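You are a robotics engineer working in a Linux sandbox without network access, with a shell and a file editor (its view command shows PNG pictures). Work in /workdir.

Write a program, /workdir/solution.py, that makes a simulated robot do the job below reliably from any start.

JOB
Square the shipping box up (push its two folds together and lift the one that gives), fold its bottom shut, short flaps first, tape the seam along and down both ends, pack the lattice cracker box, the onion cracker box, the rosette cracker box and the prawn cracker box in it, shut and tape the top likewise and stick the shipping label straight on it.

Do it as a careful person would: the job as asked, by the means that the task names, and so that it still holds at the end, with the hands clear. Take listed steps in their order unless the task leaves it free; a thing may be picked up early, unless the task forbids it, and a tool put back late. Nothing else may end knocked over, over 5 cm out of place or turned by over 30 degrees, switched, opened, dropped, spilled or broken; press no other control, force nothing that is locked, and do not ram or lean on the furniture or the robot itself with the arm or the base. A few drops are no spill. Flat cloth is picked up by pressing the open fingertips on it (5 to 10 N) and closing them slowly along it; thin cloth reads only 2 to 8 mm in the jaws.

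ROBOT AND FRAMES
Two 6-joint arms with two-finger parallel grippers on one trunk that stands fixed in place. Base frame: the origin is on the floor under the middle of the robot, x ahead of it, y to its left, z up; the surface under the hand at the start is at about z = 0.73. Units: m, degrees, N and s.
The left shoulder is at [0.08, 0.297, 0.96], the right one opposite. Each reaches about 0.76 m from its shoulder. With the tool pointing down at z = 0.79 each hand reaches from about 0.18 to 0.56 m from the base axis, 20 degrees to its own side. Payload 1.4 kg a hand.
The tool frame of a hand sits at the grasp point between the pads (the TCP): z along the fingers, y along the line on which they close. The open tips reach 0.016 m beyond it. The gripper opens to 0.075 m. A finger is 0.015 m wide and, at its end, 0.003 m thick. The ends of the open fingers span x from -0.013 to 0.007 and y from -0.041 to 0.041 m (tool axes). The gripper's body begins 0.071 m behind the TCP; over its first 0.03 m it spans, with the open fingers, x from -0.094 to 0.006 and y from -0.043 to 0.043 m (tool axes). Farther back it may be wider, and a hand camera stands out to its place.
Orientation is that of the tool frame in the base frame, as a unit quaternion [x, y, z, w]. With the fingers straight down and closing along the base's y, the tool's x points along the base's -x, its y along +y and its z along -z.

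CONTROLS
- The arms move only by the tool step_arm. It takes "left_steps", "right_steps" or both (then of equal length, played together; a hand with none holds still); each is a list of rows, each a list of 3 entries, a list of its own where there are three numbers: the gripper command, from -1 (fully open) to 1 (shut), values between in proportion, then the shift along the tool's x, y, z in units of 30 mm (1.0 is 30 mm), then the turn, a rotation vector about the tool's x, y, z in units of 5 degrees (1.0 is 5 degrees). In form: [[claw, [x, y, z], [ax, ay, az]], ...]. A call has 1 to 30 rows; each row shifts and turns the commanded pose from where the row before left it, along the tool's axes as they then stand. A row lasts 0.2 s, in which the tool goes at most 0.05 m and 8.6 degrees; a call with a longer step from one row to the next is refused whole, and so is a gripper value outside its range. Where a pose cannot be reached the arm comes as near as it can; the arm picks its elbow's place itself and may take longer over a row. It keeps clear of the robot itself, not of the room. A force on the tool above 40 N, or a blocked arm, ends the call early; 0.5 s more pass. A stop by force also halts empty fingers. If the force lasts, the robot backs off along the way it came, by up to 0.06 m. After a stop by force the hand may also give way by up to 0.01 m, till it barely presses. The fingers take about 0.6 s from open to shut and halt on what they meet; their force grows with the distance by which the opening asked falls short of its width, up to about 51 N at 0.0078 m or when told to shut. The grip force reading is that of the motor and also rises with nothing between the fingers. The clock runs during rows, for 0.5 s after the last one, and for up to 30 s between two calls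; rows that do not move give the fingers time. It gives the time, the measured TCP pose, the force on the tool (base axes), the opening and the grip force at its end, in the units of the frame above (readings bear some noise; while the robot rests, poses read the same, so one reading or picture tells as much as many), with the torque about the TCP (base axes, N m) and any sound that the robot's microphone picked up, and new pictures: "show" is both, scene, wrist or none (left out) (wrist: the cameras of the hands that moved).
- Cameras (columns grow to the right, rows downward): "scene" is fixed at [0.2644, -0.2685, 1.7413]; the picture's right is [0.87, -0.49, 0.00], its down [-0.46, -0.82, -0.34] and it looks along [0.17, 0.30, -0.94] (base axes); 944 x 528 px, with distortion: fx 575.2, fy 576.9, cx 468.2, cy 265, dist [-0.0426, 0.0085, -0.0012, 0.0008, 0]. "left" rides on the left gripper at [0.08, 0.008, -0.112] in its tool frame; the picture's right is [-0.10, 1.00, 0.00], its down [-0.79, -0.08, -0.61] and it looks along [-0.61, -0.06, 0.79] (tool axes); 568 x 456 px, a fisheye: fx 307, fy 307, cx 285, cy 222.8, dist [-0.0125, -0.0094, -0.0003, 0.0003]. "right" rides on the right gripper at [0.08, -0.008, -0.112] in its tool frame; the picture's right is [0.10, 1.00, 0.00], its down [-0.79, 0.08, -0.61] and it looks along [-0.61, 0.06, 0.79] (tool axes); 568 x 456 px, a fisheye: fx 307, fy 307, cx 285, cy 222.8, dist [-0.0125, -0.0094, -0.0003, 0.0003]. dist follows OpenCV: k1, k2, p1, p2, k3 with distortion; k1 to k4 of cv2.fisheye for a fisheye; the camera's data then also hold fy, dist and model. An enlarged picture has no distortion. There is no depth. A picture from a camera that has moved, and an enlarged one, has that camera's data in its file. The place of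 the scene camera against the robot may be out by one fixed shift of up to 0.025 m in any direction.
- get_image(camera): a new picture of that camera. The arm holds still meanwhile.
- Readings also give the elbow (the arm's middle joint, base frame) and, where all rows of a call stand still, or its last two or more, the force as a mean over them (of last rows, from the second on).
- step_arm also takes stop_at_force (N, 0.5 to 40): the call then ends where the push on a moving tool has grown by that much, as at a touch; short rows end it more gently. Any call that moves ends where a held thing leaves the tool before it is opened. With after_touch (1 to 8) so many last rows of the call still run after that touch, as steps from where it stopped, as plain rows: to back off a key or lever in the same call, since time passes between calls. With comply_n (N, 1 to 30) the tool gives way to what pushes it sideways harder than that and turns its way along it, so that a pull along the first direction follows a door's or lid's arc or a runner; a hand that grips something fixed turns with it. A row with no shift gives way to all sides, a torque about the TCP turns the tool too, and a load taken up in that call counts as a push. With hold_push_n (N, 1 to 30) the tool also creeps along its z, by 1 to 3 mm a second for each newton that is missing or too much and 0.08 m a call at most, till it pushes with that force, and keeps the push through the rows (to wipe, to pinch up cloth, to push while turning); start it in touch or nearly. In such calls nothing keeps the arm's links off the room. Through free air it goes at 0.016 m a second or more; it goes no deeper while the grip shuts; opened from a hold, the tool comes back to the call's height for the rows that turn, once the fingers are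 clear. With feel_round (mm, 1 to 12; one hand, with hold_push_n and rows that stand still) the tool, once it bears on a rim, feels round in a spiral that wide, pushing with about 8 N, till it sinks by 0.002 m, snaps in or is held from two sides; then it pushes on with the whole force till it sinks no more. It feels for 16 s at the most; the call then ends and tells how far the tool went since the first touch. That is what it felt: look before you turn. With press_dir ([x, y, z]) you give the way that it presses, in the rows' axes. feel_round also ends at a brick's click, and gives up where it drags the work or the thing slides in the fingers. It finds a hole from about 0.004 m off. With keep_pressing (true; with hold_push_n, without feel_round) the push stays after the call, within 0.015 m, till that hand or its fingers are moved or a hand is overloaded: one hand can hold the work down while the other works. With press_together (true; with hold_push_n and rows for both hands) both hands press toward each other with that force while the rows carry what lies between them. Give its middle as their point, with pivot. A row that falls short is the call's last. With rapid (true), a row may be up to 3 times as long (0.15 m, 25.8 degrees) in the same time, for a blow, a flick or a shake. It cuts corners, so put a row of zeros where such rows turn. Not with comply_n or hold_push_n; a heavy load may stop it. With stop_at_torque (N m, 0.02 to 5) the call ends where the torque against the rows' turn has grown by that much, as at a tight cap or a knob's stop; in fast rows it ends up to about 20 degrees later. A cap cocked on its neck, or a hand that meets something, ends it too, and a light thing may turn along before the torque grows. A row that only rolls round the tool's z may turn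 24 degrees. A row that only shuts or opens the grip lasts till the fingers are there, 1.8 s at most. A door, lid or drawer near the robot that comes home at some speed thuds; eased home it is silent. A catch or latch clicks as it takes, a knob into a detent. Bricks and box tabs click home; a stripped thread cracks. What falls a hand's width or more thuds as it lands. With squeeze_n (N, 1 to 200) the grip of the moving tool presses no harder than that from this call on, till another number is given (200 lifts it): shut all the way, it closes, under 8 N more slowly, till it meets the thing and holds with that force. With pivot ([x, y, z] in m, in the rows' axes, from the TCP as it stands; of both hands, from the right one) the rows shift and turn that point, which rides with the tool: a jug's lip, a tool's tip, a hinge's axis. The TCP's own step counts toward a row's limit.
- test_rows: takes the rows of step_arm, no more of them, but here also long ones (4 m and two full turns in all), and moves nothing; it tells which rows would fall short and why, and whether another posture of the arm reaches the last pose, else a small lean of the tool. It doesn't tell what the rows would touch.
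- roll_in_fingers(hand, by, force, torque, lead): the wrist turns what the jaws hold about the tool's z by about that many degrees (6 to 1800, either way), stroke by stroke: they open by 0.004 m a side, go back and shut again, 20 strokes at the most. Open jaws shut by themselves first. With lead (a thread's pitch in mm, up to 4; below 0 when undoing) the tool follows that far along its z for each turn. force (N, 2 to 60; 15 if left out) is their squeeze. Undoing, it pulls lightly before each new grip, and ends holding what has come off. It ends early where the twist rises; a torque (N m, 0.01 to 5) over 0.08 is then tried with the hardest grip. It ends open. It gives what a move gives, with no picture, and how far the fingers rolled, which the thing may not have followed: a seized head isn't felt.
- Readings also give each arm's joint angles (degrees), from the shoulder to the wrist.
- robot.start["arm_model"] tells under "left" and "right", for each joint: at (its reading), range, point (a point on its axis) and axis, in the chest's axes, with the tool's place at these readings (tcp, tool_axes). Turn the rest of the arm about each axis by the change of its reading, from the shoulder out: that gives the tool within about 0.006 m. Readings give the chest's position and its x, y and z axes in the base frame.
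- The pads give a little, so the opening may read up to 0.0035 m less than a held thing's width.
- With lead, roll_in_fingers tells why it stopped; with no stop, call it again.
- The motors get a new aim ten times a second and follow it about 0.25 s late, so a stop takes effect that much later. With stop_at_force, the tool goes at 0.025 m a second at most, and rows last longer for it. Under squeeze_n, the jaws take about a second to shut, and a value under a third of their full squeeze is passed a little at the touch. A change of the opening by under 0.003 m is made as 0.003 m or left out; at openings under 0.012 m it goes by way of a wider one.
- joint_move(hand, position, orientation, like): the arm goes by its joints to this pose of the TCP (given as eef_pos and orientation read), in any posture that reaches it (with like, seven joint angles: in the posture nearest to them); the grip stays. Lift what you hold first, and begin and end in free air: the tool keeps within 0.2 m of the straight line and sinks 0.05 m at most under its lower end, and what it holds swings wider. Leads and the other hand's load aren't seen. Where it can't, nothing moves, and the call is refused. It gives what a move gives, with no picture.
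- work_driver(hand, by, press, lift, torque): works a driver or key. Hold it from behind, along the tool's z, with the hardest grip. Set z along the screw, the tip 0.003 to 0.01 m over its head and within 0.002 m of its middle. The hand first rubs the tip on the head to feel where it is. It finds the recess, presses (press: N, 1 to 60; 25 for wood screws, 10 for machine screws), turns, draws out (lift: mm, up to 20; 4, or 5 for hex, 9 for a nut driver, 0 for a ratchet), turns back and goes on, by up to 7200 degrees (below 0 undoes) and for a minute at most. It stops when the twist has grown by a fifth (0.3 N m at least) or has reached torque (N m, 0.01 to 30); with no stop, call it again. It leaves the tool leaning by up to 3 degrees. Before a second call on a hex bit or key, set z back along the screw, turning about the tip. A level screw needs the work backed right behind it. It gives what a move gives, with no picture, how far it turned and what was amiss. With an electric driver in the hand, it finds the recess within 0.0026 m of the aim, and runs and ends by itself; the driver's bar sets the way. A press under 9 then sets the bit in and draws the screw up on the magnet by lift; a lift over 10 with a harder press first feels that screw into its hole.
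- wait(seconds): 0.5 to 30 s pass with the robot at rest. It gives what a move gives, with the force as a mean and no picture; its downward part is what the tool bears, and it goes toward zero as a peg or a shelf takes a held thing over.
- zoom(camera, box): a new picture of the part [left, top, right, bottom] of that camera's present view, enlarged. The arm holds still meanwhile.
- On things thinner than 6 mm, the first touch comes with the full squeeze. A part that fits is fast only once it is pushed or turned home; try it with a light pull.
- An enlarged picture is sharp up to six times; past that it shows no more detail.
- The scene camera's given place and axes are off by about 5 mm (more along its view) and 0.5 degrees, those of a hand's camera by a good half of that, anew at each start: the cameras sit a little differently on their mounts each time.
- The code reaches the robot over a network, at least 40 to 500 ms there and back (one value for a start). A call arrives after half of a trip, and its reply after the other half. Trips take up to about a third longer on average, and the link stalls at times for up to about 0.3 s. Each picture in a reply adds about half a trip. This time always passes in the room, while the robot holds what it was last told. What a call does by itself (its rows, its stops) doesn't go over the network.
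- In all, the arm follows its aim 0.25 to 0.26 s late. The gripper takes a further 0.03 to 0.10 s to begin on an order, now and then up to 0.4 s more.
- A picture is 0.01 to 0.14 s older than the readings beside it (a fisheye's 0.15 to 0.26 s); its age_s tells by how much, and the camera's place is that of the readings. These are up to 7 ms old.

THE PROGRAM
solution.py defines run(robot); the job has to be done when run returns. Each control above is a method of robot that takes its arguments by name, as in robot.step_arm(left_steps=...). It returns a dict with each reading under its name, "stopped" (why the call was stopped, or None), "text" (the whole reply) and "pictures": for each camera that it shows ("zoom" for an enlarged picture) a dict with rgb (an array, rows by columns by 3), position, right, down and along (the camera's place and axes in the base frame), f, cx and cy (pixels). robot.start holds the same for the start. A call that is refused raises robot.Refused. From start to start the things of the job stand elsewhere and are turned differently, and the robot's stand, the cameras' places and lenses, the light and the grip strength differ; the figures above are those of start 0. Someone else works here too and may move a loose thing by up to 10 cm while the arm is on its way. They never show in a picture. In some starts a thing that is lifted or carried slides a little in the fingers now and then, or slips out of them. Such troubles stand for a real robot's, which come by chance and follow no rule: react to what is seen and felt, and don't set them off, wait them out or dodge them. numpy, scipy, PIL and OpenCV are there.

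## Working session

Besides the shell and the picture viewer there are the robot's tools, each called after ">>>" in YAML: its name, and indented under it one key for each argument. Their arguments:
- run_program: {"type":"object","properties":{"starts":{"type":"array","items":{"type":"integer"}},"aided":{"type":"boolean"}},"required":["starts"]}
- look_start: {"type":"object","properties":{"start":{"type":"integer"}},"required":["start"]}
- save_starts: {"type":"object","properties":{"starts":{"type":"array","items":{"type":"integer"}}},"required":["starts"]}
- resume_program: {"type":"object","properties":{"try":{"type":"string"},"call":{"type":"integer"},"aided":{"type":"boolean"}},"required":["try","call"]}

Start 0 reads:
time: 0.0
left_eef_pos: [0.3057, 0.2505, 1.0271]
left_orientation: [0.001, 1.0, 0.003, 0.002]
left_contact_force: [-0.3, -0.4, 0.1]
left_ft_torque: [0.03, 0.01, -0.02]
left_grip_width: 0.075
left_finger_force: 0.1
left_joint angles: [9.9, 5.5, 0.0, 88.0, 86.4, 90.3, 9.8]
left_elbow: [0.104, 0.2918, 1.2229]
right_eef_pos: [0.2713, -0.0173, 0.9463]
right_orientation: [-0.003, 1.0, 0.003, -0.001]
right_contact_force: [-0.6, -0.4, -0.1]
right_ft_torque: [0.0, -0.03, -0.02]
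right_grip_width: 0.075
right_finger_force: 0.2
right_joint angles: [47.8, 24.3, 0.0, 82.7, 72.9, 89.7, 47.5]
right_elbow: [0.1461, -0.2048, 1.2009]
chest position: [0.0001, 0.0002, 0.96]
chest axes: [[1.0, 0.0004, 0.0], [-0.0004, 1.0, 0.0], [0.0, 0.0, 1.0]]
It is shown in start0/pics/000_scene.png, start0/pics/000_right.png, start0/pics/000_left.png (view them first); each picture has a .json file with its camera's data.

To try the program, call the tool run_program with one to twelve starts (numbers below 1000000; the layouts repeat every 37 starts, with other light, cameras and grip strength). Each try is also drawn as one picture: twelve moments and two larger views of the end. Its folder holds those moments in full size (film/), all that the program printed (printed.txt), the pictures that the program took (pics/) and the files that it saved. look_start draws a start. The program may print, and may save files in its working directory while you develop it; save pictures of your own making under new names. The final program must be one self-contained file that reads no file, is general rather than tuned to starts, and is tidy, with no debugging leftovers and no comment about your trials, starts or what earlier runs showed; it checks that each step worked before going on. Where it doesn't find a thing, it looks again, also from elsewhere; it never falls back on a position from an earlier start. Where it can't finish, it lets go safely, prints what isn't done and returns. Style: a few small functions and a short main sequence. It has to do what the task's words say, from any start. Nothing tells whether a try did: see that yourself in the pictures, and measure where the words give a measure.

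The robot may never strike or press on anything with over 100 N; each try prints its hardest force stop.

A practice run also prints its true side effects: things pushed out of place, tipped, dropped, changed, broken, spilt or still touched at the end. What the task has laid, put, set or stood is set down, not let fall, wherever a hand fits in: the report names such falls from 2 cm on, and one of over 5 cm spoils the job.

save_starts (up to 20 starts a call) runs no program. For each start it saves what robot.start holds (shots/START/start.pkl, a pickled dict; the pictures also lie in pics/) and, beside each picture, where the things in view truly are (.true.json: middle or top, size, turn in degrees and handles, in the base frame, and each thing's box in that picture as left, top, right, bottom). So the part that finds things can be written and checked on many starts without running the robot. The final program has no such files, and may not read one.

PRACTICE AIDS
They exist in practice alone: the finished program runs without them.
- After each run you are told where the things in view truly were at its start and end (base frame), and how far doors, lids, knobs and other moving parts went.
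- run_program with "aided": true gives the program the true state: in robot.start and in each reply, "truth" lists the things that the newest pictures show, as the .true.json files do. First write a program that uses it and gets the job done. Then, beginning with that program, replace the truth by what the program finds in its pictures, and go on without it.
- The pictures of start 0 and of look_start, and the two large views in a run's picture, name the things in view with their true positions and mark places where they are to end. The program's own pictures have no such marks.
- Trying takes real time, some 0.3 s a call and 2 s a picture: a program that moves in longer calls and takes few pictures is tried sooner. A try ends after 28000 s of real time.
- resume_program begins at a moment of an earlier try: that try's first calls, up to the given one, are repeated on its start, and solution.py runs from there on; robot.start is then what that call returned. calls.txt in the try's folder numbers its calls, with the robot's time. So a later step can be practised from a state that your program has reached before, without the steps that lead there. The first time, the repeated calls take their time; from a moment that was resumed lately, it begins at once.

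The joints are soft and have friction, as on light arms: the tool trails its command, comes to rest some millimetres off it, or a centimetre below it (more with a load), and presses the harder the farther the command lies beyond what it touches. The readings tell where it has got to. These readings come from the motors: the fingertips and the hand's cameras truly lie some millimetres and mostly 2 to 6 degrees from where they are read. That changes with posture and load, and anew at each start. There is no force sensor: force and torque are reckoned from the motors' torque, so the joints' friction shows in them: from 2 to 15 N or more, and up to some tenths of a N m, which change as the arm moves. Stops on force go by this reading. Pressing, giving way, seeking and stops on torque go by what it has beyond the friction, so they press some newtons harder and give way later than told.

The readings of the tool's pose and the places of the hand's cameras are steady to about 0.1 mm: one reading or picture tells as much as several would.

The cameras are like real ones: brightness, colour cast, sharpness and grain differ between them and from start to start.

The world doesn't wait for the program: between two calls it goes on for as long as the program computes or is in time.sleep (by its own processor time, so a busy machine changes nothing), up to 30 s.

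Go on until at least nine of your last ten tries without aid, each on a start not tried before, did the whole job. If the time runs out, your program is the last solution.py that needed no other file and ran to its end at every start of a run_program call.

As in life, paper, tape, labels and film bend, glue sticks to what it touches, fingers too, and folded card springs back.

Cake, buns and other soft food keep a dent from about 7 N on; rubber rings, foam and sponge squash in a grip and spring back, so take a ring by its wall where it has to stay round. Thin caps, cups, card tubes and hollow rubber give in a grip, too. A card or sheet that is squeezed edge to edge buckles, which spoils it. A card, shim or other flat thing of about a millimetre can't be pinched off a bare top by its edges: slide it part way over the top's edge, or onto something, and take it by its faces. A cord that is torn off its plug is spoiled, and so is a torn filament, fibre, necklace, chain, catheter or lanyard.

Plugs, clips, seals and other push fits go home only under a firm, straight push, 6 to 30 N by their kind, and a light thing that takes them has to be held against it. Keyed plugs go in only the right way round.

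```bash
cd /workdir; ls -laR . | head -50; for f in start0/pics/*.json; do echo $f; cat $f; echo; done; nproc; free -g; python3 -V
```

```text
.:
total 16
drwxr-xr-x  4 agent agent 4096 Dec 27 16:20 .
drwxr-xr-x 22 root  root  4096 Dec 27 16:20 ..
drwxr-xr-x  2 agent agent 4096 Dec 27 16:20 pics
drwxr-xr-x  3 agent agent 4096 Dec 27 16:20 start0

./pics:
total 8
drwxr-xr-x 2 agent agent 4096 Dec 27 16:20 .
drwxr-xr-x 4 agent agent 4096 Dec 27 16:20 ..

./start0:
total 12
drwxr-xr-x 3 agent agent 4096 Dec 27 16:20 .
drwxr-xr-x 4 agent agent 4096 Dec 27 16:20 ..
drwxr-xr-x 2 agent agent 4096 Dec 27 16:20 pics

./start0/pics:
total 1384
drwxr-xr-x 2 agent agent   4096 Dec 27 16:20 .
drwxr-xr-x 3 agent agent   4096 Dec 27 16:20 ..
-rw-r--r-- 1 agent agent    274 Jan  1  1970 000_left.json
-rw-r--r-- 1 agent agent 387844 Jan  1  1970 000_left.png
-rw-r--r-- 1 agent agent    275 Jan  1  1970 000_right.json
-rw-r--r-- 1 agent agent 313073 Jan  1  1970 000_right.png
-rw-r--r-- 1 agent agent    274 Jan  1  1970 000_scene.json
-rw-r--r-- 1 agent agent 689520 Jan  1  1970 000_scene.png
start0/pics/000_left.json
{"position": [0.2257, 0.258, 1.1381], "right": [0.0985, 0.9951, 0.0045], "down": [0.785, -0.0804, 0.6142], "along": [0.6116, -0.057, -0.7891], "f": 307.0, "cx": 285.0, "cy": 222.8, "fy": 307.0, "dist": [-0.0125, -0.0094, -0.0003, 0.0003], "model": "fisheye", "age_s": 0.227}
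start0/pics/000_right.json
{"position": [0.1919, -0.027, 1.0574], "right": [-0.1032, 0.9947, 0.0054], "down": [0.7877, 0.0785, 0.611], "along": [0.6073, 0.0674, -0.7917], "f": 307.0, "cx": 285.0, "cy": 222.8, "fy": 307.0, "dist": [-0.0125, -0.0094, -0.0003, 0.0003], "model": "fisheye", "age_s": 0.175}
start0/pics/000_scene.json
{"position": [0.2644, -0.2685, 1.7413], "right": [0.87, -0.4931, 0.0], "down": [-0.4629, -0.8166, -0.3447], "along": [0.17, 0.2999, -0.9387], "f": 575.2, "cx": 468.2, "cy": 265.0, "fy": 576.9, "dist": [-0.0426, 0.0085, -0.0012, 0.0008, 0], "model": "radial", "age_s": 0.097}
2
               total        used        free      shared  buff/cache   available
Mem:               3           0           3           0           0           3
Swap:              0           0           0
Python 3.13.15
```

View /workdir/start0/pics/000_scene.png

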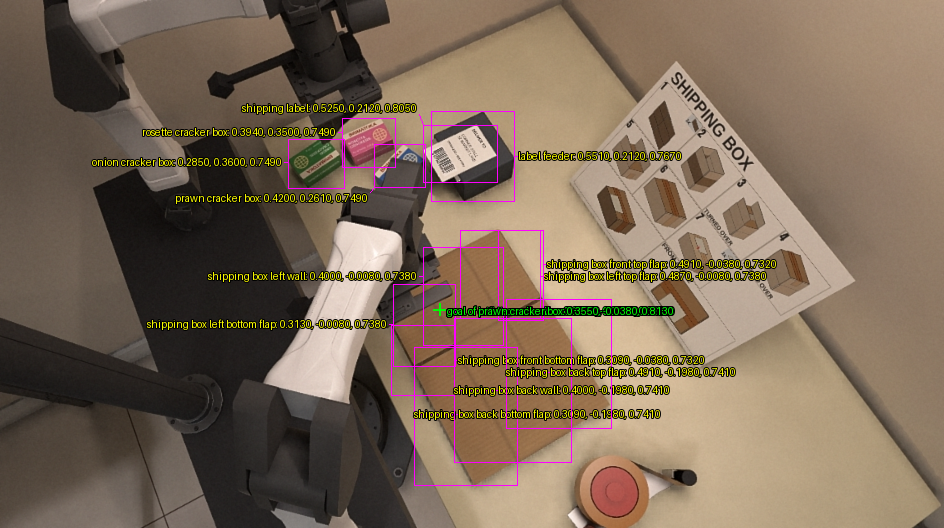

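View /workdir/start0/pics/000_right.png

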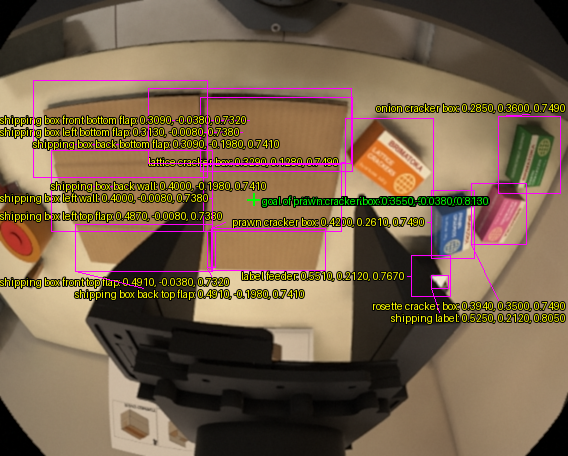

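View /workdir/start0/pics/000_left.png

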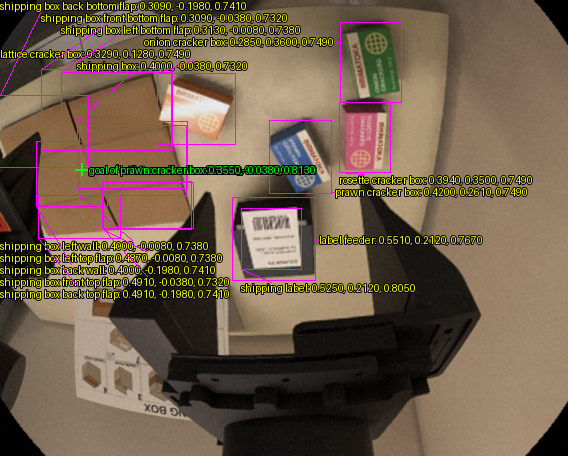

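>>> save_starts:
  starts: [0,1,2,3,4,5,6,7,8,9,10,11,12,13,14,15,16,17,18,19]

```text
shots/0: start.pkl, pics/000_scene.true.json, pics/000_right.true.json, pics/000_left.true.json
shots/1: start.pkl, pics/000_scene.true.json, pics/000_right.true.json, pics/000_left.true.json
shots/2: start.pkl, pics/000_scene.true.json, pics/000_right.true.json, pics/000_left.true.json
shots/3: start.pkl, pics/000_scene.true.json, pics/000_right.true.json, pics/000_left.true.json
shots/4: start.pkl, pics/000_scene.true.json, pics/000_right.true.json, pics/000_left.true.json
shots/5: start.pkl, pics/000_scene.true.json, pics/000_right.true.json, pics/000_left.true.json
shots/6: start.pkl, pics/000_scene.true.json, pics/000_right.true.json, pics/000_left.true.json
shots/7: start.pkl, pics/000_scene.true.json, pics/000_right.true.json, pics/000_left.true.json
shots/8: start.pkl, pics/000_scene.true.json, pics/000_right.true.json, pics/000_left.true.json
shots/9: start.pkl, pics/000_scene.true.json, pics/000_right.true.json, pics/000_left.true.json
shots/10: start.pkl, pics/000_scene.true.json, pics/000_right.true.json, pics/000_left.true.json
shots/11: start.pkl, pics/000_scene.true.json, pics/000_right.true.json, pics/000_left.true.json
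shots/12: start.pkl, pics/000_scene.true.json, pics/000_right.true.json, pics/000_left.true.json
shots/13: start.pkl, pics/000_scene.true.json, pics/000_right.true.json, pics/000_left.true.json
shots/14: start.pkl, pics/000_scene.true.json, pics/000_right.true.json, pics/000_left.true.json
shots/15: start.pkl, pics/000_scene.true.json, pics/000_right.true.json, pics/000_left.true.json
shots/16: start.pkl, pics/000_scene.true.json, pics/000_right.true.json, pics/000_left.true.json
shots/17: start.pkl, pics/000_scene.true.json, pics/000_right.true.json, pics/000_left.true.json
shots/18: start.pkl, pics/000_scene.true.json, pics/000_right.true.json, pics/000_left.true.json
shots/19: start.pkl, pics/000_scene.true.json, pics/000_right.true.json, pics/000_left.true.json
```

```bash
cd /workdir; ls shots/0 shots/0/pics; cat shots/0/pics/000_scene.true.json; echo; python3 -c "
import pickle
d=pickle.load(open('shots/0/start.pkl','rb'))
for k,v in d.items():
    if k=='pictures':
        for c,p in v.items(): print(c,{a:(b if a!='rgb' else b.shape) for a,b in p.items()})
    else: print(k,':',v)
"; pip list 2>/dev/null
```

```text
shots/0:
pics
start.pkl

shots/0/pics:
000_left.json
000_left.png
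000_left.true.json
000_right.json
000_right.png
000_right.true.json
000_scene.json
000_scene.png
000_scene.true.json
{"time_s": 0.0, "things": [{"name": "shipping box", "centre": [0.4, -0.038, 0.732], "size": [0.22, 0.101, 0.004], "yaw": -90.0, "tilt": 0, "foot_top_z": [0.73, 0.733]}, {"name": "lattice cracker box", "centre": [0.329, 0.128, 0.749], "size": [0.085, 0.054, 0.038], "yaw": 60.0, "tilt": 0, "foot_top_z": [0.73, 0.768]}, {"name": "shipping box inside", "top": [0.355, -0.038, 0.813], "size": [0.208, 0.148], "yaw": -90.0}, {"name": "onion cracker box", "centre": [0.285, 0.36, 0.749], "size": [0.085, 0.054, 0.038], "yaw": -170.0, "tilt": 0, "foot_top_z": [0.73, 0.768], "box": [288, 139, 344, 188]}, {"name": "rosette cracker box", "centre": [0.394, 0.35, 0.749], "size": [0.085, 0.054, 0.038], "yaw": -1.0, "tilt": 0, "foot_top_z": [0.73, 0.768], "box": [342, 118, 395, 167]}, {"name": "prawn cracker box", "centre": [0.42, 0.261, 0.749], "size": [0.085, 0.054, 0.038], "yaw": 22.0, "tilt": 0, "foot_top_z": [0.73, 0.768], "box": [374, 144, 425, 187]}, {"name": "shipping label", "centre": [0.525, 0.212, 0.805], "size": [0.076, 0.114, 0.0], "yaw": -90.0, "tilt": 0, "foot_top_z": [0.804, 0.806], "box": [423, 125, 497, 182]}, {"name": "shipping box left bottom flap", "centre": [0.313, -0.008, 0.738], "handles": [[0.28, -0.033, 0.739]], "moves": "turns", "axis": [0.0, -1.0, 0.03], "pivot": [0.353, -0.008, 0.738], "now": 0.0, "shut_open": [90.0, 0.0], "box": [393, 284, 455, 366]}, {"name": "shipping box front bottom flap", "centre": [0.309, -0.038, 0.732], "handles": [[0.276, -0.002, 0.732]], "moves": "turns", "axis": [0.0, 1.0, 0.0], "pivot": [0.349, -0.038, 0.732], "now": 0.0, "shut_open": [90.0, 0.0], "box": [391, 325, 454, 395]}, {"name": "shipping box left wall", "centre":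 [0.4, -0.008, 0.738], "moves": "turns", "axis": [-1.0, 0.0, 0.0], "pivot": [0.4, -0.088, 0.739], "now": 2.0, "shut_open": [90.0, 0.0], "box": [423, 247, 503, 345]}, {"name": "shipping box back bottom flap", "centre": [0.309, -0.198, 0.741], "handles": [[0.276, -0.233, 0.741]], "moves": "turns", "axis": [0.0, -1.0, 0.0], "pivot": [0.349, -0.198, 0.741], "now": 0.0, "shut_open": [90.0, 0.0], "box": [414, 347, 517, 485]}, {"name": "shipping box left top flap", "centre": [0.487, -0.008, 0.738], "handles": [[0.52, -0.008, 0.738]], "moves": "turns", "axis": [0.0, 1.0, -0.03], "pivot": [0.447, -0.008, 0.738], "now": 0.0, "shut_open": [90.0, 0.0], "box": [460, 230, 540, 318]}, {"name": "shipping box back wall", "centre": [0.4, -0.198, 0.741], "moves": "turns", "axis": [-1.0, 0.0, 0.0], "pivot": [0.4, -0.308, 0.739], "now": 178.0, "shut_open": [90.0, 0.0], "box": [454, 318, 571, 462]}, {"name": "shipping box front top flap", "centre": [0.491, -0.038, 0.732], "handles": [[0.524, -0.038, 0.732]], "moves": "turns", "axis": [0.0, -1.0, 0.0], "pivot": [0.451, -0.038, 0.732], "now": 0.0, "shut_open": [90.0, 0.0], "box": [498, 230, 543, 320]}, {"name": "shipping box back top flap", "centre": [0.491, -0.198, 0.741], "handles": [[0.524, -0.198, 0.741]], "moves": "turns", "axis": [0.0, 1.0, 0.0], "pivot": [0.451, -0.198, 0.741], "now": 0.0, "shut_open": [90.0, 0.0], "box": [506, 299, 611, 428]}, {"name": "label feeder", "centre": [0.551, 0.212, 0.767], "size": [0.12, 0.118, 0.075], "yaw": -90.0, "tilt": 0, "foot_top_z": [0.73, 0.805], "box": [431, 111, 514, 201]}]}
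stopped : None
text : time: 0.0
left_eef_pos: [0.3057, 0.2505, 1.0271]
left_orientation: [0.001, 1.0, 0.003, 0.002]
left_contact_force: [-0.3, -0.4, 0.1]
left_ft_torque: [0.03, 0.01, -0.02]
left_grip_width: 0.075
left_finger_force: 0.1
left_joint angles: [9.9, 5.5, 0.0, 88.0, 86.4, 90.3, 9.8]
left_elbow: [0.104, 0.2918, 1.2229]
right_eef_pos: [0.2713, -0.0173, 0.9463]
right_orientation: [-0.003, 1.0, 0.003, -0.001]
right_contact_force: [-0.6, -0.4, -0.1]
right_ft_torque: [0.0, -0.03, -0.02]
right_grip_width: 0.075
right_finger_force: 0.2
right_joint angles: [47.8, 24.3, 0.0, 82.7, 72.9, 89.7, 47.5]
right_elbow: [0.1461, -0.2048, 1.2009]
chest position: [0.0001, 0.0002, 0.96]
chest axes: [[1.0, 0.0004, 0.0], [-0.0004, 1.0, 0.0], [0.0, 0.0, 1.0]]
time : 0.0
left_eef_pos : [0.3057, 0.2505, 1.0271]
left_orientation : [0.001, 1.0, 0.003, 0.002]
left_contact_force : [-0.3, -0.4, 0.1]
left_ft_torque : [0.03, 0.01, -0.02]
left_grip_width : 0.075
left_finger_force : 0.1
left_joint angles : [9.9, 5.5, 0.0, 88.0, 86.4, 90.3, 9.8]
left_elbow : [0.104, 0.2918, 1.2229]
right_eef_pos : [0.2713, -0.0173, 0.9463]
right_orientation : [-0.003, 1.0, 0.003, -0.001]
right_contact_force : [-0.6, -0.4, -0.1]
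right_ft_torque : [0.0, -0.03, -0.02]
right_grip_width : 0.075
right_finger_force : 0.2
right_joint angles : [47.8, 24.3, 0.0, 82.7, 72.9, 89.7, 47.5]
right_elbow : [0.1461, -0.2048, 1.2009]
chest position : [0.0001, 0.0002, 0.96]
chest axes : [[1.0, 0.0004, 0.0], [-0.0004, 1.0, 0.0], [0.0, 0.0, 1.0]]
scene {'position': array([ 0.2644, -0.2685,  1.7413]), 'right': array([ 0.87  , -0.4931,  0.    ]), 'down': array([-0.4629, -0.8166, -0.3447]), 'along': array([ 0.17  ,  0.2999, -0.9387]), 'f': 575.2, 'cx': 468.2, 'cy': 265.0, 'fy': 576.9, 'dist': array([-0.0426,  0.0085, -0.0012,  0.0008,  0.    ]), 'model': 'radial', 'age_s': 0.097, 'rgb': (528, 944, 3)}
right {'position': array([ 0.1919, -0.027 ,  1.0574]), 'right': array([-0.1032,  0.9947,  0.0054]), 'down': array([0.7877, 0.0785, 0.611 ]), 'along': array([ 0.6073,  0.0674, -0.7917]), 'f': 307.0, 'cx': 285.0, 'cy': 222.8, 'fy': 307.0, 'dist': array([-0.0125, -0.0094, -0.0003,  0.0003]), 'model': 'fisheye', 'age_s': 0.175, 'rgb': (456, 568, 3)}
left {'position': array([0.2257, 0.258 , 1.1381]), 'right': array([0.0985, 0.9951, 0.0045]), 'down': array([ 0.785 , -0.0804,  0.6142]), 'along': array([ 0.6116, -0.057 , -0.7891]), 'f': 307.0, 'cx': 285.0, 'cy': 222.8, 'fy': 307.0, 'dist': array([-0.0125, -0.0094, -0.0003,  0.0003]), 'model': 'fisheye', 'age_s': 0.227, 'rgb': (456, 568, 3)}
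arm_model : {'left': {'at': [9.91, 5.47, 0.0, 88.03, 86.35, 90.29, 9.82], 'range': [[-148.0, 173.0], [-88.0, 118.0], [0.0, 0.0], [2.0, 175.0], [-88.0, 88.0], [2.0, 178.0], [-118.0, 118.0]], 'point': [[0.06, 0.3, -0.0409], [0.0797, 0.2965, 0.0], [0.0797, 0.2965, 0.0], [0.1045, 0.2922, 0.2628], [0.349, 0.2495, 0.3077], [0.3881, 0.2427, 0.2338], [0.3493, 0.2497, 0.1984]], 'axis': [[0.0, 0.0, -1.0], [0.172, 0.9851, 0.0], [0.0, 0.0, 0.0], [0.172, 0.9851, 0.0], [0.172, 0.9851, 0.0], [0.9851, -0.172, 0.0025], [-0.0033, -0.0045, 1.0]], 'slides': [False, False, False, False, False, False, False], 'tcp': [0.3057, 0.2503, 0.0673], 'tool_axes': [[-1.0, 0.0015, -0.0033], [0.0015, 1.0, 0.0045], [0.0033, 0.0045, -1.0]]}, 'right': {'at': [47.78, 24.26, 0.0, 82.72, 72.85, 89.7, 47.49], 'range': [[-148.0, 173.0], [-88.0, 118.0], [0.0, 0.0], [2.0, 175.0], [-88.0, 88.0], [2.0, 178.0], [-118.0, 118.0]], 'point': [[0.06, -0.3, -0.0409], [0.0734, -0.2852, 0.0], [0.0734, -0.2852, 0.0], [0.1463, -0.2048, 0.2407], [0.3155, -0.0183, 0.2265], [0.3422, 0.0111, 0.1526], [0.3156, -0.018, 0.1172]], 'axis': [[0.0, 0.0, 1.0], [-0.7406, 0.6719, 0.0], [0.0, 0.0, 0.0], [-0.7406, 0.6719, 0.0], [-0.7406, 0.6719, 0.0], [-0.6719, -0.7406, -0.0029], [-0.0019, 0.0056, -1.0]], 'slides': [False, False, False, False, False, False, False], 'tcp': [0.2714, -0.0175, -0.0137], 'tool_axes': [[-1.0, -0.0051, 0.0018], [-0.0051, 1.0, 0.0056], [-0.0019, 0.0056, -1.0]]}}
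```

View /workdir/shots/0/pics/000_scene.png

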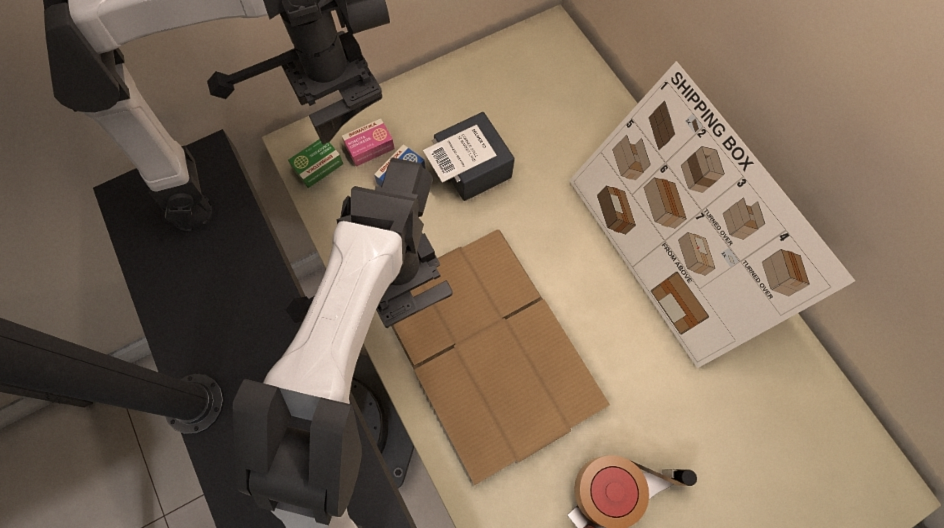

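```bash
cd /workdir; python3 -c "
import json,glob
for s in range(20):
    th={}
    for c in ['scene','left','right']:
        for t in json.load(open(f'shots/{s}/pics/000_{c}.true.json'))['things']:
            th.setdefault(t['name'],t)
    print('---',s)
    for n,t in th.items():
        if s==1 or ('flap' not in n and 'wall' not in n):
            print('  ',{k:v for k,v in t.items() if k not in('box','tilt')})
" | cut -c1-260 | head -150
python3 -c "
from PIL import Image
ims=[Image.open(f'shots/{s}/pics/000_scene.png').resize((629,352)) for s in range(12)]
W=Image.new('RGB',(629*3,352*4))
for i,m in enumerate(ims): W.paste(m,((i%3)*629,(i//3)*352))
W.save('pics/m1.png')
"
```

```text
--- 0
   {'name': 'shipping box', 'centre': [0.4, -0.038, 0.732], 'size': [0.22, 0.101, 0.004], 'yaw': -90.0, 'foot_top_z': [0.73, 0.733]}
   {'name': 'lattice cracker box', 'centre': [0.329, 0.128, 0.749], 'size': [0.085, 0.054, 0.038], 'yaw': 60.0, 'foot_top_z': [0.73, 0.768]}
   {'name': 'shipping box inside', 'top': [0.355, -0.038, 0.813], 'size': [0.208, 0.148], 'yaw': -90.0}
   {'name': 'onion cracker box', 'centre': [0.285, 0.36, 0.749], 'size': [0.085, 0.054, 0.038], 'yaw': -170.0, 'foot_top_z': [0.73, 0.768]}
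   {'name': 'rosette cracker box', 'centre': [0.394, 0.35, 0.749], 'size': [0.085, 0.054, 0.038], 'yaw': -1.0, 'foot_top_z': [0.73, 0.768]}
   {'name': 'prawn cracker box', 'centre': [0.42, 0.261, 0.749], 'size': [0.085, 0.054, 0.038], 'yaw': 22.0, 'foot_top_z': [0.73, 0.768]}
   {'name': 'shipping label', 'centre': [0.525, 0.212, 0.805], 'size': [0.076, 0.114, 0.0], 'yaw': -90.0, 'foot_top_z': [0.804, 0.806]}
   {'name': 'label feeder', 'centre': [0.551, 0.212, 0.767], 'size': [0.12, 0.118, 0.075], 'yaw': -90.0, 'foot_top_z': [0.73, 0.805]}
--- 1
   {'name': 'shipping box', 'centre': [0.327, -0.093, 0.732], 'size': [0.22, 0.101, 0.004], 'yaw': -70.0, 'foot_top_z': [0.73, 0.733]}
   {'name': 'lattice cracker box', 'centre': [0.273, 0.194, 0.749], 'size': [0.085, 0.054, 0.038], 'yaw': -102.0, 'foot_top_z': [0.73, 0.768]}
   {'name': 'shipping box inside', 'top': [0.285, -0.108, 0.813], 'size': [0.208, 0.148], 'yaw': -70.0}
   {'name': 'onion cracker box', 'centre': [0.317, 0.377, 0.749], 'size': [0.085, 0.054, 0.038], 'yaw': 155.0, 'foot_top_z': [0.73, 0.768]}
   {'name': 'rosette cracker box', 'centre': [0.4, 0.124, 0.749], 'size': [0.085, 0.054, 0.038], 'yaw': 132.0, 'foot_top_z': [0.73, 0.768]}
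   {'name': 'prawn cracker box', 'centre': [0.57, 0.304, 0.749], 'size': [0.085, 0.054, 0.038], 'yaw': -126.0, 'foot_top_z': [0.73, 0.768]}
   {'name': 'shipping label', 'centre': [0.514, 0.154, 0.805], 'size': [0.076, 0.114, 0.0], 'yaw': -88.0, 'foot_top_z': [0.804, 0.806]}
   {'name': 'shipping box left wall', 'centre': [0.317, -0.065, 0.738], 'moves': 'turns', 'axis': [-0.94, -0.34, 0.0], 'pivot': [0.344, -0.14, 0.739], 'now': 2.0, 'shut_open': [90.0, 0.0]}
   {'name': 'shipping box left bottom flap', 'centre': [0.235, -0.094, 0.738], 'handles': [[0.213, -0.129, 0.739]], 'moves': 'turns', 'axis': [0.34, -0.94, 0.03], 'pivot': [0.273, -0.08, 0.738], 'now': 0.0, 'shut_open': [90.0, 0.0]}
   {'name': 'shipping box front bottom flap', 'centre': [0.241, -0.124, 0.732], 'handles': [[0.199, -0.101, 0.732]], 'moves': 'turns', 'axis': [-0.34, 0.94, 0.0], 'pivot': [0.279, -0.11, 0.732], 'now': 0.0, 'shut_open': [90.0, 0.0]}
   {'name': 'shipping box left top flap', 'centre': [0.399, -0.035, 0.738], 'handles': [[0.43, -0.024, 0.738]], 'moves': 'turns', 'axis': [-0.34, 0.94, -0.03], 'pivot': [0.361, -0.049, 0.738], 'now': 0.0, 'shut_open': [90.0, 0.0]}
   {'name': 'shipping box front top flap', 'centre': [0.413, -0.062, 0.732], 'handles': [[0.444, -0.051, 0.732]], 'moves': 'turns', 'axis': [0.34, -0.94, 0.0], 'pivot': [0.375, -0.076, 0.732], 'now': 0.0, 'shut_open': [90.0, 0.0]}
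   {'name': 'shipping box back wall', 'centre': [0.381, -0.243, 0.741], 'moves': 'turns', 'axis': [-0.94, -0.34, 0.0], 'pivot': [0.418, -0.347, 0.739], 'now': 178.0, 'shut_open': [90.0, 0.0]}
   {'name': 'shipping box back bottom flap', 'centre': [0.295, -0.274, 0.741], 'handles': [[0.277, -0.319, 0.741]], 'moves': 'turns', 'axis': [0.34, -0.94, 0.0], 'pivot': [0.333, -0.26, 0.741], 'now': 0.0, 'shut_open': [90.0, 0.0]}
   {'name': 'shipping box back top flap', 'centre': [0.467, -0.213, 0.741], 'handles': [[0.497, -0.202, 0.741]], 'moves': 'turns', 'axis': [-0.34, 0.94, 0.0], 'pivot': [0.429, -0.226, 0.741], 'now': 0.0, 'shut_open': [90.0, 0.0]}
   {'name': 'label feeder', 'centre': [0.54, 0.155, 0.767], 'size': [0.12, 0.118, 0.075], 'yaw': -88.0, 'foot_top_z': [0.73, 0.805]}
--- 2
   {'name': 'lattice cracker box', 'centre': [0.39, 0.107, 0.749], 'size': [0.085, 0.054, 0.038], 'yaw': -87.0, 'foot_top_z': [0.73, 0.768]}
   {'name': 'shipping box inside', 'top': [0.455, -0.088, 0.813], 'size': [0.208, 0.148], 'yaw': -90.0}
   {'name': 'onion cracker box', 'centre': [0.365, 0.262, 0.749], 'size': [0.085, 0.054, 0.038], 'yaw': -58.0, 'foot_top_z': [0.73, 0.768]}
   {'name': 'rosette cracker box', 'centre': [0.534, 0.097, 0.749], 'size': [0.085, 0.054, 0.038], 'yaw': 105.0, 'foot_top_z': [0.73, 0.768]}
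   {'name': 'prawn cracker box', 'centre': [0.487, 0.32, 0.749], 'size': [0.085, 0.054, 0.038], 'yaw': 146.0, 'foot_top_z': [0.73, 0.768]}
   {'name': 'shipping label', 'centre': [0.625, 0.162, 0.805], 'size': [0.076, 0.114, 0.0], 'yaw': -90.0, 'foot_top_z': [0.804, 0.806]}
   {'name': 'label feeder', 'centre': [0.651, 0.162, 0.767], 'size': [0.12, 0.118, 0.075], 'yaw': -90.0, 'foot_top_z': [0.73, 0.805]}
--- 3
   {'name': 'shipping box', 'centre': [0.496, -0.051, 0.732], 'size': [0.22, 0.101, 0.004], 'yaw': -70.0, 'foot_top_z': [0.73, 0.733]}
   {'name': 'lattice cracker box', 'centre': [0.39, 0.188, 0.749], 'size': [0.085, 0.054, 0.038], 'yaw': -113.0, 'foot_top_z': [0.73, 0.768]}
   {'name': 'shipping box inside', 'top': [0.454, -0.066, 0.813], 'size': [0.208, 0.148], 'yaw': -70.0}
   {'name': 'onion cracker box', 'centre': [0.387, 0.364, 0.749], 'size': [0.085, 0.054, 0.038], 'yaw': -160.0, 'foot_top_z': [0.73, 0.768]}
   {'name': 'rosette cracker box', 'centre': [0.508, 0.14, 0.749], 'size': [0.085, 0.054, 0.038], 'yaw': 65.0, 'foot_top_z': [0.73, 0.768]}
   {'name': 'prawn cracker box', 'centre': [0.522, 0.268, 0.749], 'size': [0.085, 0.054, 0.038], 'yaw': 59.0, 'foot_top_z': [0.73, 0.768]}
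   {'name': 'shipping label', 'centre': [0.644, 0.243, 0.805], 'size': [0.076, 0.114, 0.0], 'yaw': -107.0, 'foot_top_z': [0.804, 0.806]}
   {'name': 'label feeder', 'centre': [0.669, 0.235, 0.767], 'size': [0.12, 0.118, 0.075], 'yaw': -107.0, 'foot_top_z': [0.73, 0.805]}
--- 4
   {'name': 'shipping box', 'centre': [0.415, -0.058, 0.732], 'size': [0.22, 0.101, 0.004], 'yaw': -75.0, 'foot_top_z': [0.73, 0.733]}
   {'name': 'lattice cracker box', 'centre': [0.433, 0.164, 0.749], 'size': [0.085, 0.054, 0.038], 'yaw': -99.0, 'foot_top_z': [0.73, 0.768]}
   {'name': 'shipping box inside', 'top': [0.372, -0.07, 0.813], 'size': [0.208, 0.148], 'yaw': -75.0}
   {'name': 'onion cracker box', 'centre': [0.453, 0.389, 0.749], 'size': [0.085, 0.054, 0.038], 'yaw': -52.0, 'foot_top_z': [0.73, 0.768]}
   {'name': 'rosette cracker box', 'centre': [0.537, 0.143, 0.749], 'size': [0.085, 0.054, 0.038], 'yaw': -73.0, 'foot_top_z': [0.73, 0.768]}
   {'name': 'prawn cracker box', 'centre': [0.607, 0.312, 0.749], 'size': [0.085, 0.054, 0.038], 'yaw': -49.0, 'foot_top_z': [0.73, 0.768]}
   {'name': 'shipping label', 'centre': [0.648, 0.145, 0.805], 'size': [0.076, 0.114, 0.0], 'yaw': -66.0, 'foot_top_z': [0.804, 0.806]}
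   {'name': 'label feeder', 'centre': [0.672, 0.156, 0.767], 'size': [0.12, 0.118, 0.075], 'yaw': -66.0, 'foot_top_z': [0.73, 0.805]}
--- 5
   {'name': 'shipping box', 'centre': [0.468, -0.085, 0.732], 'size': [0.22, 0.101, 0.004], 'yaw': -72.0, 'foot_top_z': [0.73, 0.733]}
   {'name': 'lattice cracker box', 'centre': [0.423, 0.102, 0.749], 'size': [0.085, 0.054, 0.038], 'yaw': -65.0, 'foot_top_z': [0.73, 0.768]}
   {'name': 'shipping box inside', 'top': [0.426, -0.099, 0.813], 'size': [0.208, 0.148], 'yaw': -72.0}
   {'name': 'onion cracker box', 'centre': [0.45, 0.247, 0.749], 'size': [0.085, 0.054, 0.038], 'yaw': 88.0, 'foot_top_z': [0.73, 0.768]}
   {'name': 'rosette cracker box', 'centre': [0.555, 0.097, 0.749], 'size': [0.085, 0.054, 0.038], 'yaw': -18.0, 'foot_top_z': [0.73, 0.768]}
   {'name': 'prawn cracker box', 'centre': [0.473, 0.348, 0.749], 'size': [0.085, 0.054, 0.038], 'yaw': 3.0, 'foot_top_z': [0.73, 0.768]}
   {'name': 'shipping label', 'centre': [0.675, 0.216, 0.805], 'size': [0.076, 0.114, 0.0], 'yaw': -64.0, 'foot_top_z': [0.804, 0.806]}
   {'name': 'label feeder', 'centre': [0.699, 0.227, 0.767], 'size': [0.12, 0.118, 0.075], 'yaw': -64.0, 'foot_top_z': [0.73, 0.805]}
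--- 6
   {'name': 'lattice cracker box', 'centre': [0.333, 0.018, 0.749], 'size': [0.085, 0.054, 0.038], 'yaw': -116.0, 'foot_top_z': [0.73, 0.768]}
   {'name': 'shipping box inside', 'top': [0.32, -0.213, 0.813], 'size': [0.208, 0.148], 'yaw': -164.0}
   {'name': 'onion cracker box', 'centre': [0.468, 0.074, 0.749], 'size': [0.085, 0.054, 0.038], 'yaw': -124.0, 'foot_top_z': [0.73, 0.768]}
   {'name': 'rosette cracker box', 'centre': [0.457, -0.051, 0.749], 'size': [0.085, 0.054, 0.038], 'yaw': -135.0, 'foot_top_z': [0.73, 0.768]}
   {'name': 'prawn cracker box', 'centre': [0.656, -0.026, 0.749], 'size': [0.085, 0.054, 0.038], 'yaw': 165.0, 'foot_top_z': [0.73, 0.768]}
   {'name': 'shipping label', 'centre': [0.562, -0.119, 0.805], 'size': [0.076, 0.114, 0.0], 'yaw': -130.0, 'foot_top_z': [0.804, 0.806]}
   {'name': 'label feeder', 'centre': [0.582, -0.136, 0.767], 'size': [0.12, 0.118, 0.075], 'yaw': -130.0, 'foot_top_z': [0.73, 0.805]}
--- 7
   {'name': 'lattice cracker box', 'centre': [0.281, 0.165, 0.749], 'size': [0.085, 0.054, 0.038], 'yaw': 89.0, 'foot_top_z': [0.73, 0.768]}
   {'name': 'shipping box inside', 'top': [0.427, -0.017, 0.813], 'size': [0.208, 0.148], 'yaw': -126.0}
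   {'name': 'onion cracker box', 'centre': [0.279, 0.308, 0.749], 'size': [0.085, 0.054, 0.038], 'yaw': 77.0, 'foot_top_z': [0.73, 0.768]}
   {'name': 'rosette cracker box', 'centre': [0.432, 0.175, 0.749], 'size': [0.085, 0.054, 0.038], 'yaw': -72.0, 'foot_top_z': [0.73, 0.768]}
   {'name': 'prawn cracker box', 'centre': [0.408, 0.31, 0.749], 'size': [0.085, 0.054, 0.038], 'yaw': -113.0, 'foot_top_z': [0.73, 0.768]}
   {'name': 'shipping label', 'centre': [0.552, 0.203, 0.805], 'size': [0.076, 0.114, 0.0], 'yaw': -100.0, 'foot_top_z': [0.804, 0.806]}
   {'name': 'label feeder', 'centre': [0.577, 0.198, 0.767], 'size': [0.12, 0.118, 0.075], 'yaw': -100.0, 'foot_top_z': [0.73, 0.805]}
--- 8
   {'name': 'shipping box', 'centre': [0.487, -0.112, 0.732], 'size': [0.22, 0.101, 0.004], 'yaw': -61.0, 'foot_top_z': [0.73, 0.733]}
   {'name': 'lattice cracker box', 'centre': [0.383, 0.096, 0.749], 'size': [0.085, 0.054, 0.038], 'yaw': -2.0, 'foot_top_z': [0.73, 0.768]}
   {'name': 'shipping box inside', 'top': [0.448, -0.134, 0.813], 'size': [0.208, 0.148], 'yaw': -61.0}
   {'name': 'onion cracker box', 'centre': [0.408, 0.229, 0.749], 'size': [0.085, 0.054, 0.038], 'yaw': -55.0, 'foot_top_z': [0.73, 0.768]}
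   {'name': 'rosette cracker box', 'centre': [0.49, 0.093, 0.749], 'size': [0.085, 0.054, 0.038], 'yaw': -77.0, 'foot_top_z': [0.73, 0.768]}
   {'name': 'prawn cracker box', 'centre': [0.517, 0.21, 0.749], 'size': [0.085, 0.054, 0.038], 'yaw': 75.0, 'foot_top_z': [0.73, 0.768]}
   {'name': 'shipping label', 'centre': [0.617, 0.159, 0.805], 'size': [0.076, 0.114, 0.0], 'yaw': -91.0, 'foot_top_z': [0.804, 0.806]}
   {'name': 'label feeder', 'centre': [0.643, 0.159, 0.767], 'size': [0.12, 0.118, 0.075], 'yaw': -91.0, 'foot_top_z': [0.73, 0.805]}
--- 9
   {'name': 'lattice cracker box', 'centre': [0.551, 0.015, 0.749], 'size': [0.085, 0.054, 0.038], 'yaw': -160.0, 'foot_top_z': [0.73, 0.768]}
   {'name': 'shipping box inside', 'top': [0.417, -0.156, 0.813], 'size': [0.208, 0.148], 'yaw': -108.0}
   {'name': 'onion cracker box', 'centre': [0.649, 0.267, 0.749], 'size': [0.085, 0.054, 0.038], 'yaw': 136.0, 'foot_top_z': [0.73, 0.768]}
   {'name': 'rosette cracker box', 'centre': [0.613, 0.101, 0.749], 'size': [0.085, 0.054, 0.038], 'yaw': -60.0, 'foot_top_z': [0.73, 0.768]}
   {'name': 'prawn cracker box', 'centre': [0.752, 0.114, 0.749], 'size': [0.085, 0.054, 0.038], 'yaw': -6.0, 'foot_top_z': [0.73, 0.768]}
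   {'name': 'shipping label', 'centre': [0.718, -0.053, 0.805], 'size': [0.076, 0.114, 0.0], 'yaw': -123.0, 'foot_top_z': [0.804, 0.806]}
   {'name': 'red tape gun', 'centre': [0.248, -0.459, 0.759], 'size': [0.307, 0.125, 0.058], 'yaw': -22.0, 'foot_top_z': [0.73, 0.788], 'handles': [[0.155, -0.44, 0.759]]}
--- 10
   {'name': 'shipping box', 'centre': [0.333, -0.133, 0.732], 'size': [0.22, 0.101, 0.004], 'yaw': -78.0, 'foot_top_z': [0.73, 0.733]}
   {'name': 'lattice cracker box', 'centre': [0.272, 0.068, 0.749], 'size': [0.085, 0.054, 0.038], 'yaw': 106.0, 'foot_top_z': [0.73, 0.768]}
   {'name': 'shipping box inside', 'top': [0.289, -0.143, 0.813], 'size': [0.208, 0.148], 'yaw': -78.0}
   {'name': 'onion cracker box', 'centre': [0.258, 0.289, 0.749], 'size': [0.085, 0.054, 0.038], 'yaw': -92.0, 'foot_top_z': [0.73, 0.768]}
   {'name': 'rosette cracker box', 'centre': [0.394, 0.226, 0.749], 'size': [0.085, 0.054, 0.038], 'yaw': -19.0, 'foot_top_z': [0.73, 0.768]}
   {'name': 'prawn cracker box', 'centre': [0.378, 0.101, 0.749], 'size': [0.085, 0.054, 0.038], 'yaw': -8.0, 'foot_top_z': [0.73, 0.768]}
   {'name': 'shipping label', 'centre': [0.561, 0.074, 0.805], 'size': [0.076, 0.114, 0.0], 'yaw': -67.0, 'foot_top_z': [0.804, 0.806]}
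   {'name': 'label feeder', 'centre': [0.585, 0.084, 0.767], 'size': [0.12, 0.118, 0.075], 'yaw': -67.0, 'foot_top_z': [0.73, 0.805]}
--- 11
   {'name': 'shipping box', 'centre': [0.427, -0.158, 0.732], 'size': [0.22, 0.101, 0.004], 'yaw': -75.0, 'foot_top_z': [0.73, 0.733]}
   {'name': 'lattice cracker box', 'centre': [0.337, 0.126, 0.749], 'size': [0.085, 0.054, 0.038], 'yaw': 79.0, 'foot_top_z': [0.73, 0.768]}
   {'name': 'shipping box inside', 'top': [0.384, -0.17, 0.813], 'size': [0.208, 0.148], 'yaw': -75.0}
   {'name': 'onion cracker box', 'centre': [0.336, 0.259, 0.749], 'size': [0.085, 0.054, 0.038], 'yaw': 59.0, 'foot_top_z': [0.73, 0.768]}
   {'name': 'rosette cracker box', 'centre': [0.486, 0.085, 0.749], 'size': [0.085, 0.054, 0.038], 'yaw': 176.0, 'foot_top_z': [0.73, 0.768]}
   {'name': 'prawn cracker box', 'centre': [0.449, 0.225, 0.749], 'size': [0.085, 0.054, 0.038], 'yaw': -26.0, 'foot_top_z': [0.73, 0.768]}
   {'name': 'shipping label', 'centre': [0.606, 0.197, 0.805], 'size': [0.076, 0.114, 0.0], 'yaw': -80.0, 'foot_top_z': [0.804, 0.806]}
   {'name': 'label feeder', 'centre': [0.632, 0.201, 0.767], 'size': [0.12, 0.118, 0.075], 'yaw': -80.0, 'foot_top_z': [0.73, 0.805]}
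--- 12
   {'name': 'shipping box', 'centre': [0.43, -0.101, 0.732], 'size': [0.22, 0.101, 0.004], 'yaw': 3.0, 'foot_top_z': [0.73, 0.733]}
   {'name': 'lattice cracker box', 'centre': [0.322, 0.098, 0.749], 'size': [0.085, 0.054, 0.038], 'yaw': -18.0, 'foot_top_z': [0.73, 0.768]}
   {'name': 'shipping box inside', 'top': [0.432, -0.146, 0.813], 'size': [0.208, 0.148], 'yaw': 3.0}
   {'name': 'onion cracker box', 'centre': [0.322, 0.269, 0.749], 'size': [0.085, 0.054, 0.038], 'yaw': -113.0, 'foot_top_z': [0.73, 0.768]}
   {'name': 'rosette cracker box', 'centre': [0.508, 0.105, 0.749], 'size': [0.085, 0.054, 0.038], 'yaw': 57.0, 'foot_top_z': [0.73, 0.768]}
   {'name': 'prawn cracker box', 'centre': [0.545, 0.287, 0.749], 'size': [0.085, 0.054, 0.038], 'yaw': 37.0, 'foot_top_z': [0.73, 0.768]}
   {'name': 'shipping label', 'centre': [0.644, 0.121, 0.805], 'size': [0.076, 0.114, 0.0], 'yaw': -88.0, 'foot_top_z': [0.804, 0.806]}
   {'name': 'label feeder', 'centre': [0.67, 0.122, 0.767], 'size': [0.12, 0.118, 0.075], 'yaw': -88.0, 'foot_top_z': [0.73, 0.805]}
--- 13
   {'name': 'shipping box', 'centre': [0.5, -0.088, 0.732], 'size': [0.22, 0.101, 0.004], 'yaw': -90.0, 'foot_top_z': [0.73, 0.733]}
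   {'name': 'lattice cracker box', 'centre': [0.341, 0.084, 0.749], 'size': [0.085, 0.054, 0.038], 'yaw': 92.0, 'foot_top_z': [0.73, 0.768]}
   {'name': 'shipping box inside', 'top': [0.455, -0.088, 0.813], 'size': [0.208, 0.148], 'yaw': -90.0}
   {'name': 'onion cracker box', 'centre': [0.418, 0.271, 0.749], 'size': [0.085, 0.054, 0.038], 'yaw': -81.0, 'foot_top_z': [0.73, 0.768]}
   {'name': 'rosette cracker box', 'centre': [0.499, 0.101, 0.749], 'size': [0.085, 0.054, 0.038], 'yaw': 15.0, 'foot_top_z': [0.73, 0.768]}
   {'name': 'prawn cracker box', 'centre': [0.505, 0.321, 0.749], 'size': [0.085, 0.054, 0.038], 'yaw': 78.0, 'foot_top_z': [0.73, 0.768]}
   {'name': 'shipping label', 'centre': [0.625, 0.162, 0.805], 'size': [0.076, 0.114, 0.0], 'yaw': -90.0, 'foot_top_z': [0.804, 0.806]}
   {'name': 'label feeder', 'centre': [0.651, 0.162, 0.767], 'size': [0.12, 0.118, 0.075], 'yaw': -90.0, 'foot_top_z': [0.73, 0.805]}
--- 14
   {'name': 'shipping box', 'centre': [0.48, -0.026, 0.732], 'size': [0.22, 0.101, 0.004], 'yaw': -87.0, 'foot_top_z': [0.73, 0.733]}
   {'name': 'lattice cracker box', 'centre': [0.447, 0.266, 0.749], 'size': [0.085, 0.054, 0.038], 'yaw': -25.0, 'foot_top_z': [0.73, 0.768]}
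   {'name': 'shipping box inside', 'top': [0.435, -0.028, 0.813], 'size': [0.208, 0.148], 'yaw': -87.0}
   {'name': 'onion cracker box', 'centre': [0.454, 0.383, 0.749], 'size': [0.085, 0.054, 0.038], 'yaw': 80.0, 'foot_top_z': [0.73, 0.768]}
   {'name': 'rosette cracker box', 'centre': [0.506, 0.158, 0.749], 'size': [0.085, 0.054, 0.038], 'yaw': 129.0, 'foot_top_z': [0.73, 0.768]}
   {'name': 'prawn cracker box', 'centre': [0.551, 0.394, 0.749], 'size': [0.085, 0.054, 0.038], 'yaw': 77.0, 'foot_top_z': [0.73, 0.768]}
   {'name': 'shipping label', 'centre': [0.66, 0.126, 0.805], 'size': [0.076, 0.114, 0.0], 'yaw': -100.0, 'foot_top_z': [0.804, 0.806]}
   {'name': 'label feeder', 'centre': [0.685, 0.122, 0.767], 'size': [0.12, 0.118, 0.075], 'yaw': -100.0, 'foot_top_z': [0.73, 0.805]}
--- 15
   {'name': 'shipping box', 'centre': [0.473, -0.002, 0.732], 'size': [0.22, 0.101, 0.004], 'yaw': -88.0, 'foot_top_z': [0.73, 0.733]}
   {'name': 'lattice cracker box', 'centre': [0.382, 0.182, 0.749], 'size': [0.085, 0.054, 0.038], 'yaw': 95.0, 'foot_top_z': [0.73, 0.768]}
   {'name': 'shipping box inside', 'top': [0.429, -0.004, 0.813], 'size': [0.208, 0.148], 'yaw': -88.0}
   {'name': 'onion cracker box', 'centre': [0.488, 0.34, 0.749], 'size': [0.085, 0.054, 0.038], 'yaw': -69.0, 'foot_top_z': [0.73, 0.768]}
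   {'name': 'rosette cracker box', 'centre': [0.491, 0.228, 0.749], 'size': [0.085, 0.054, 0.038], 'yaw': -176.0, 'foot_top_z': [0.73, 0.768]}
   {'name': 'prawn cracker box', 'centre': [0.614, 0.409, 0.749], 'size': [0.085, 0.054, 0.038], 'yaw': 23.0, 'foot_top_z': [0.73, 0.768]}
   {'name': 'shipping label', 'centre': [0.641, 0.232, 0.805], 'size': [0.076, 0.114, 0.0], 'yaw': -110.0, 'foot_top_z': [0.804, 0.806]}
   {'name': 'label feeder', 'centre': [0.665, 0.223, 0.767], 'size': [0.12, 0.118, 0.075], 'yaw': -110.0, 'foot_top_z': [0.73, 0.805]}
--- 16
   {'name': 'shipping box', 'centre': [0.419, -0.076, 0.732], 'size': [0.22, 0.101, 0.004], 'yaw': -100.0, 'foot_top_z': [0.73, 0.733]}
```

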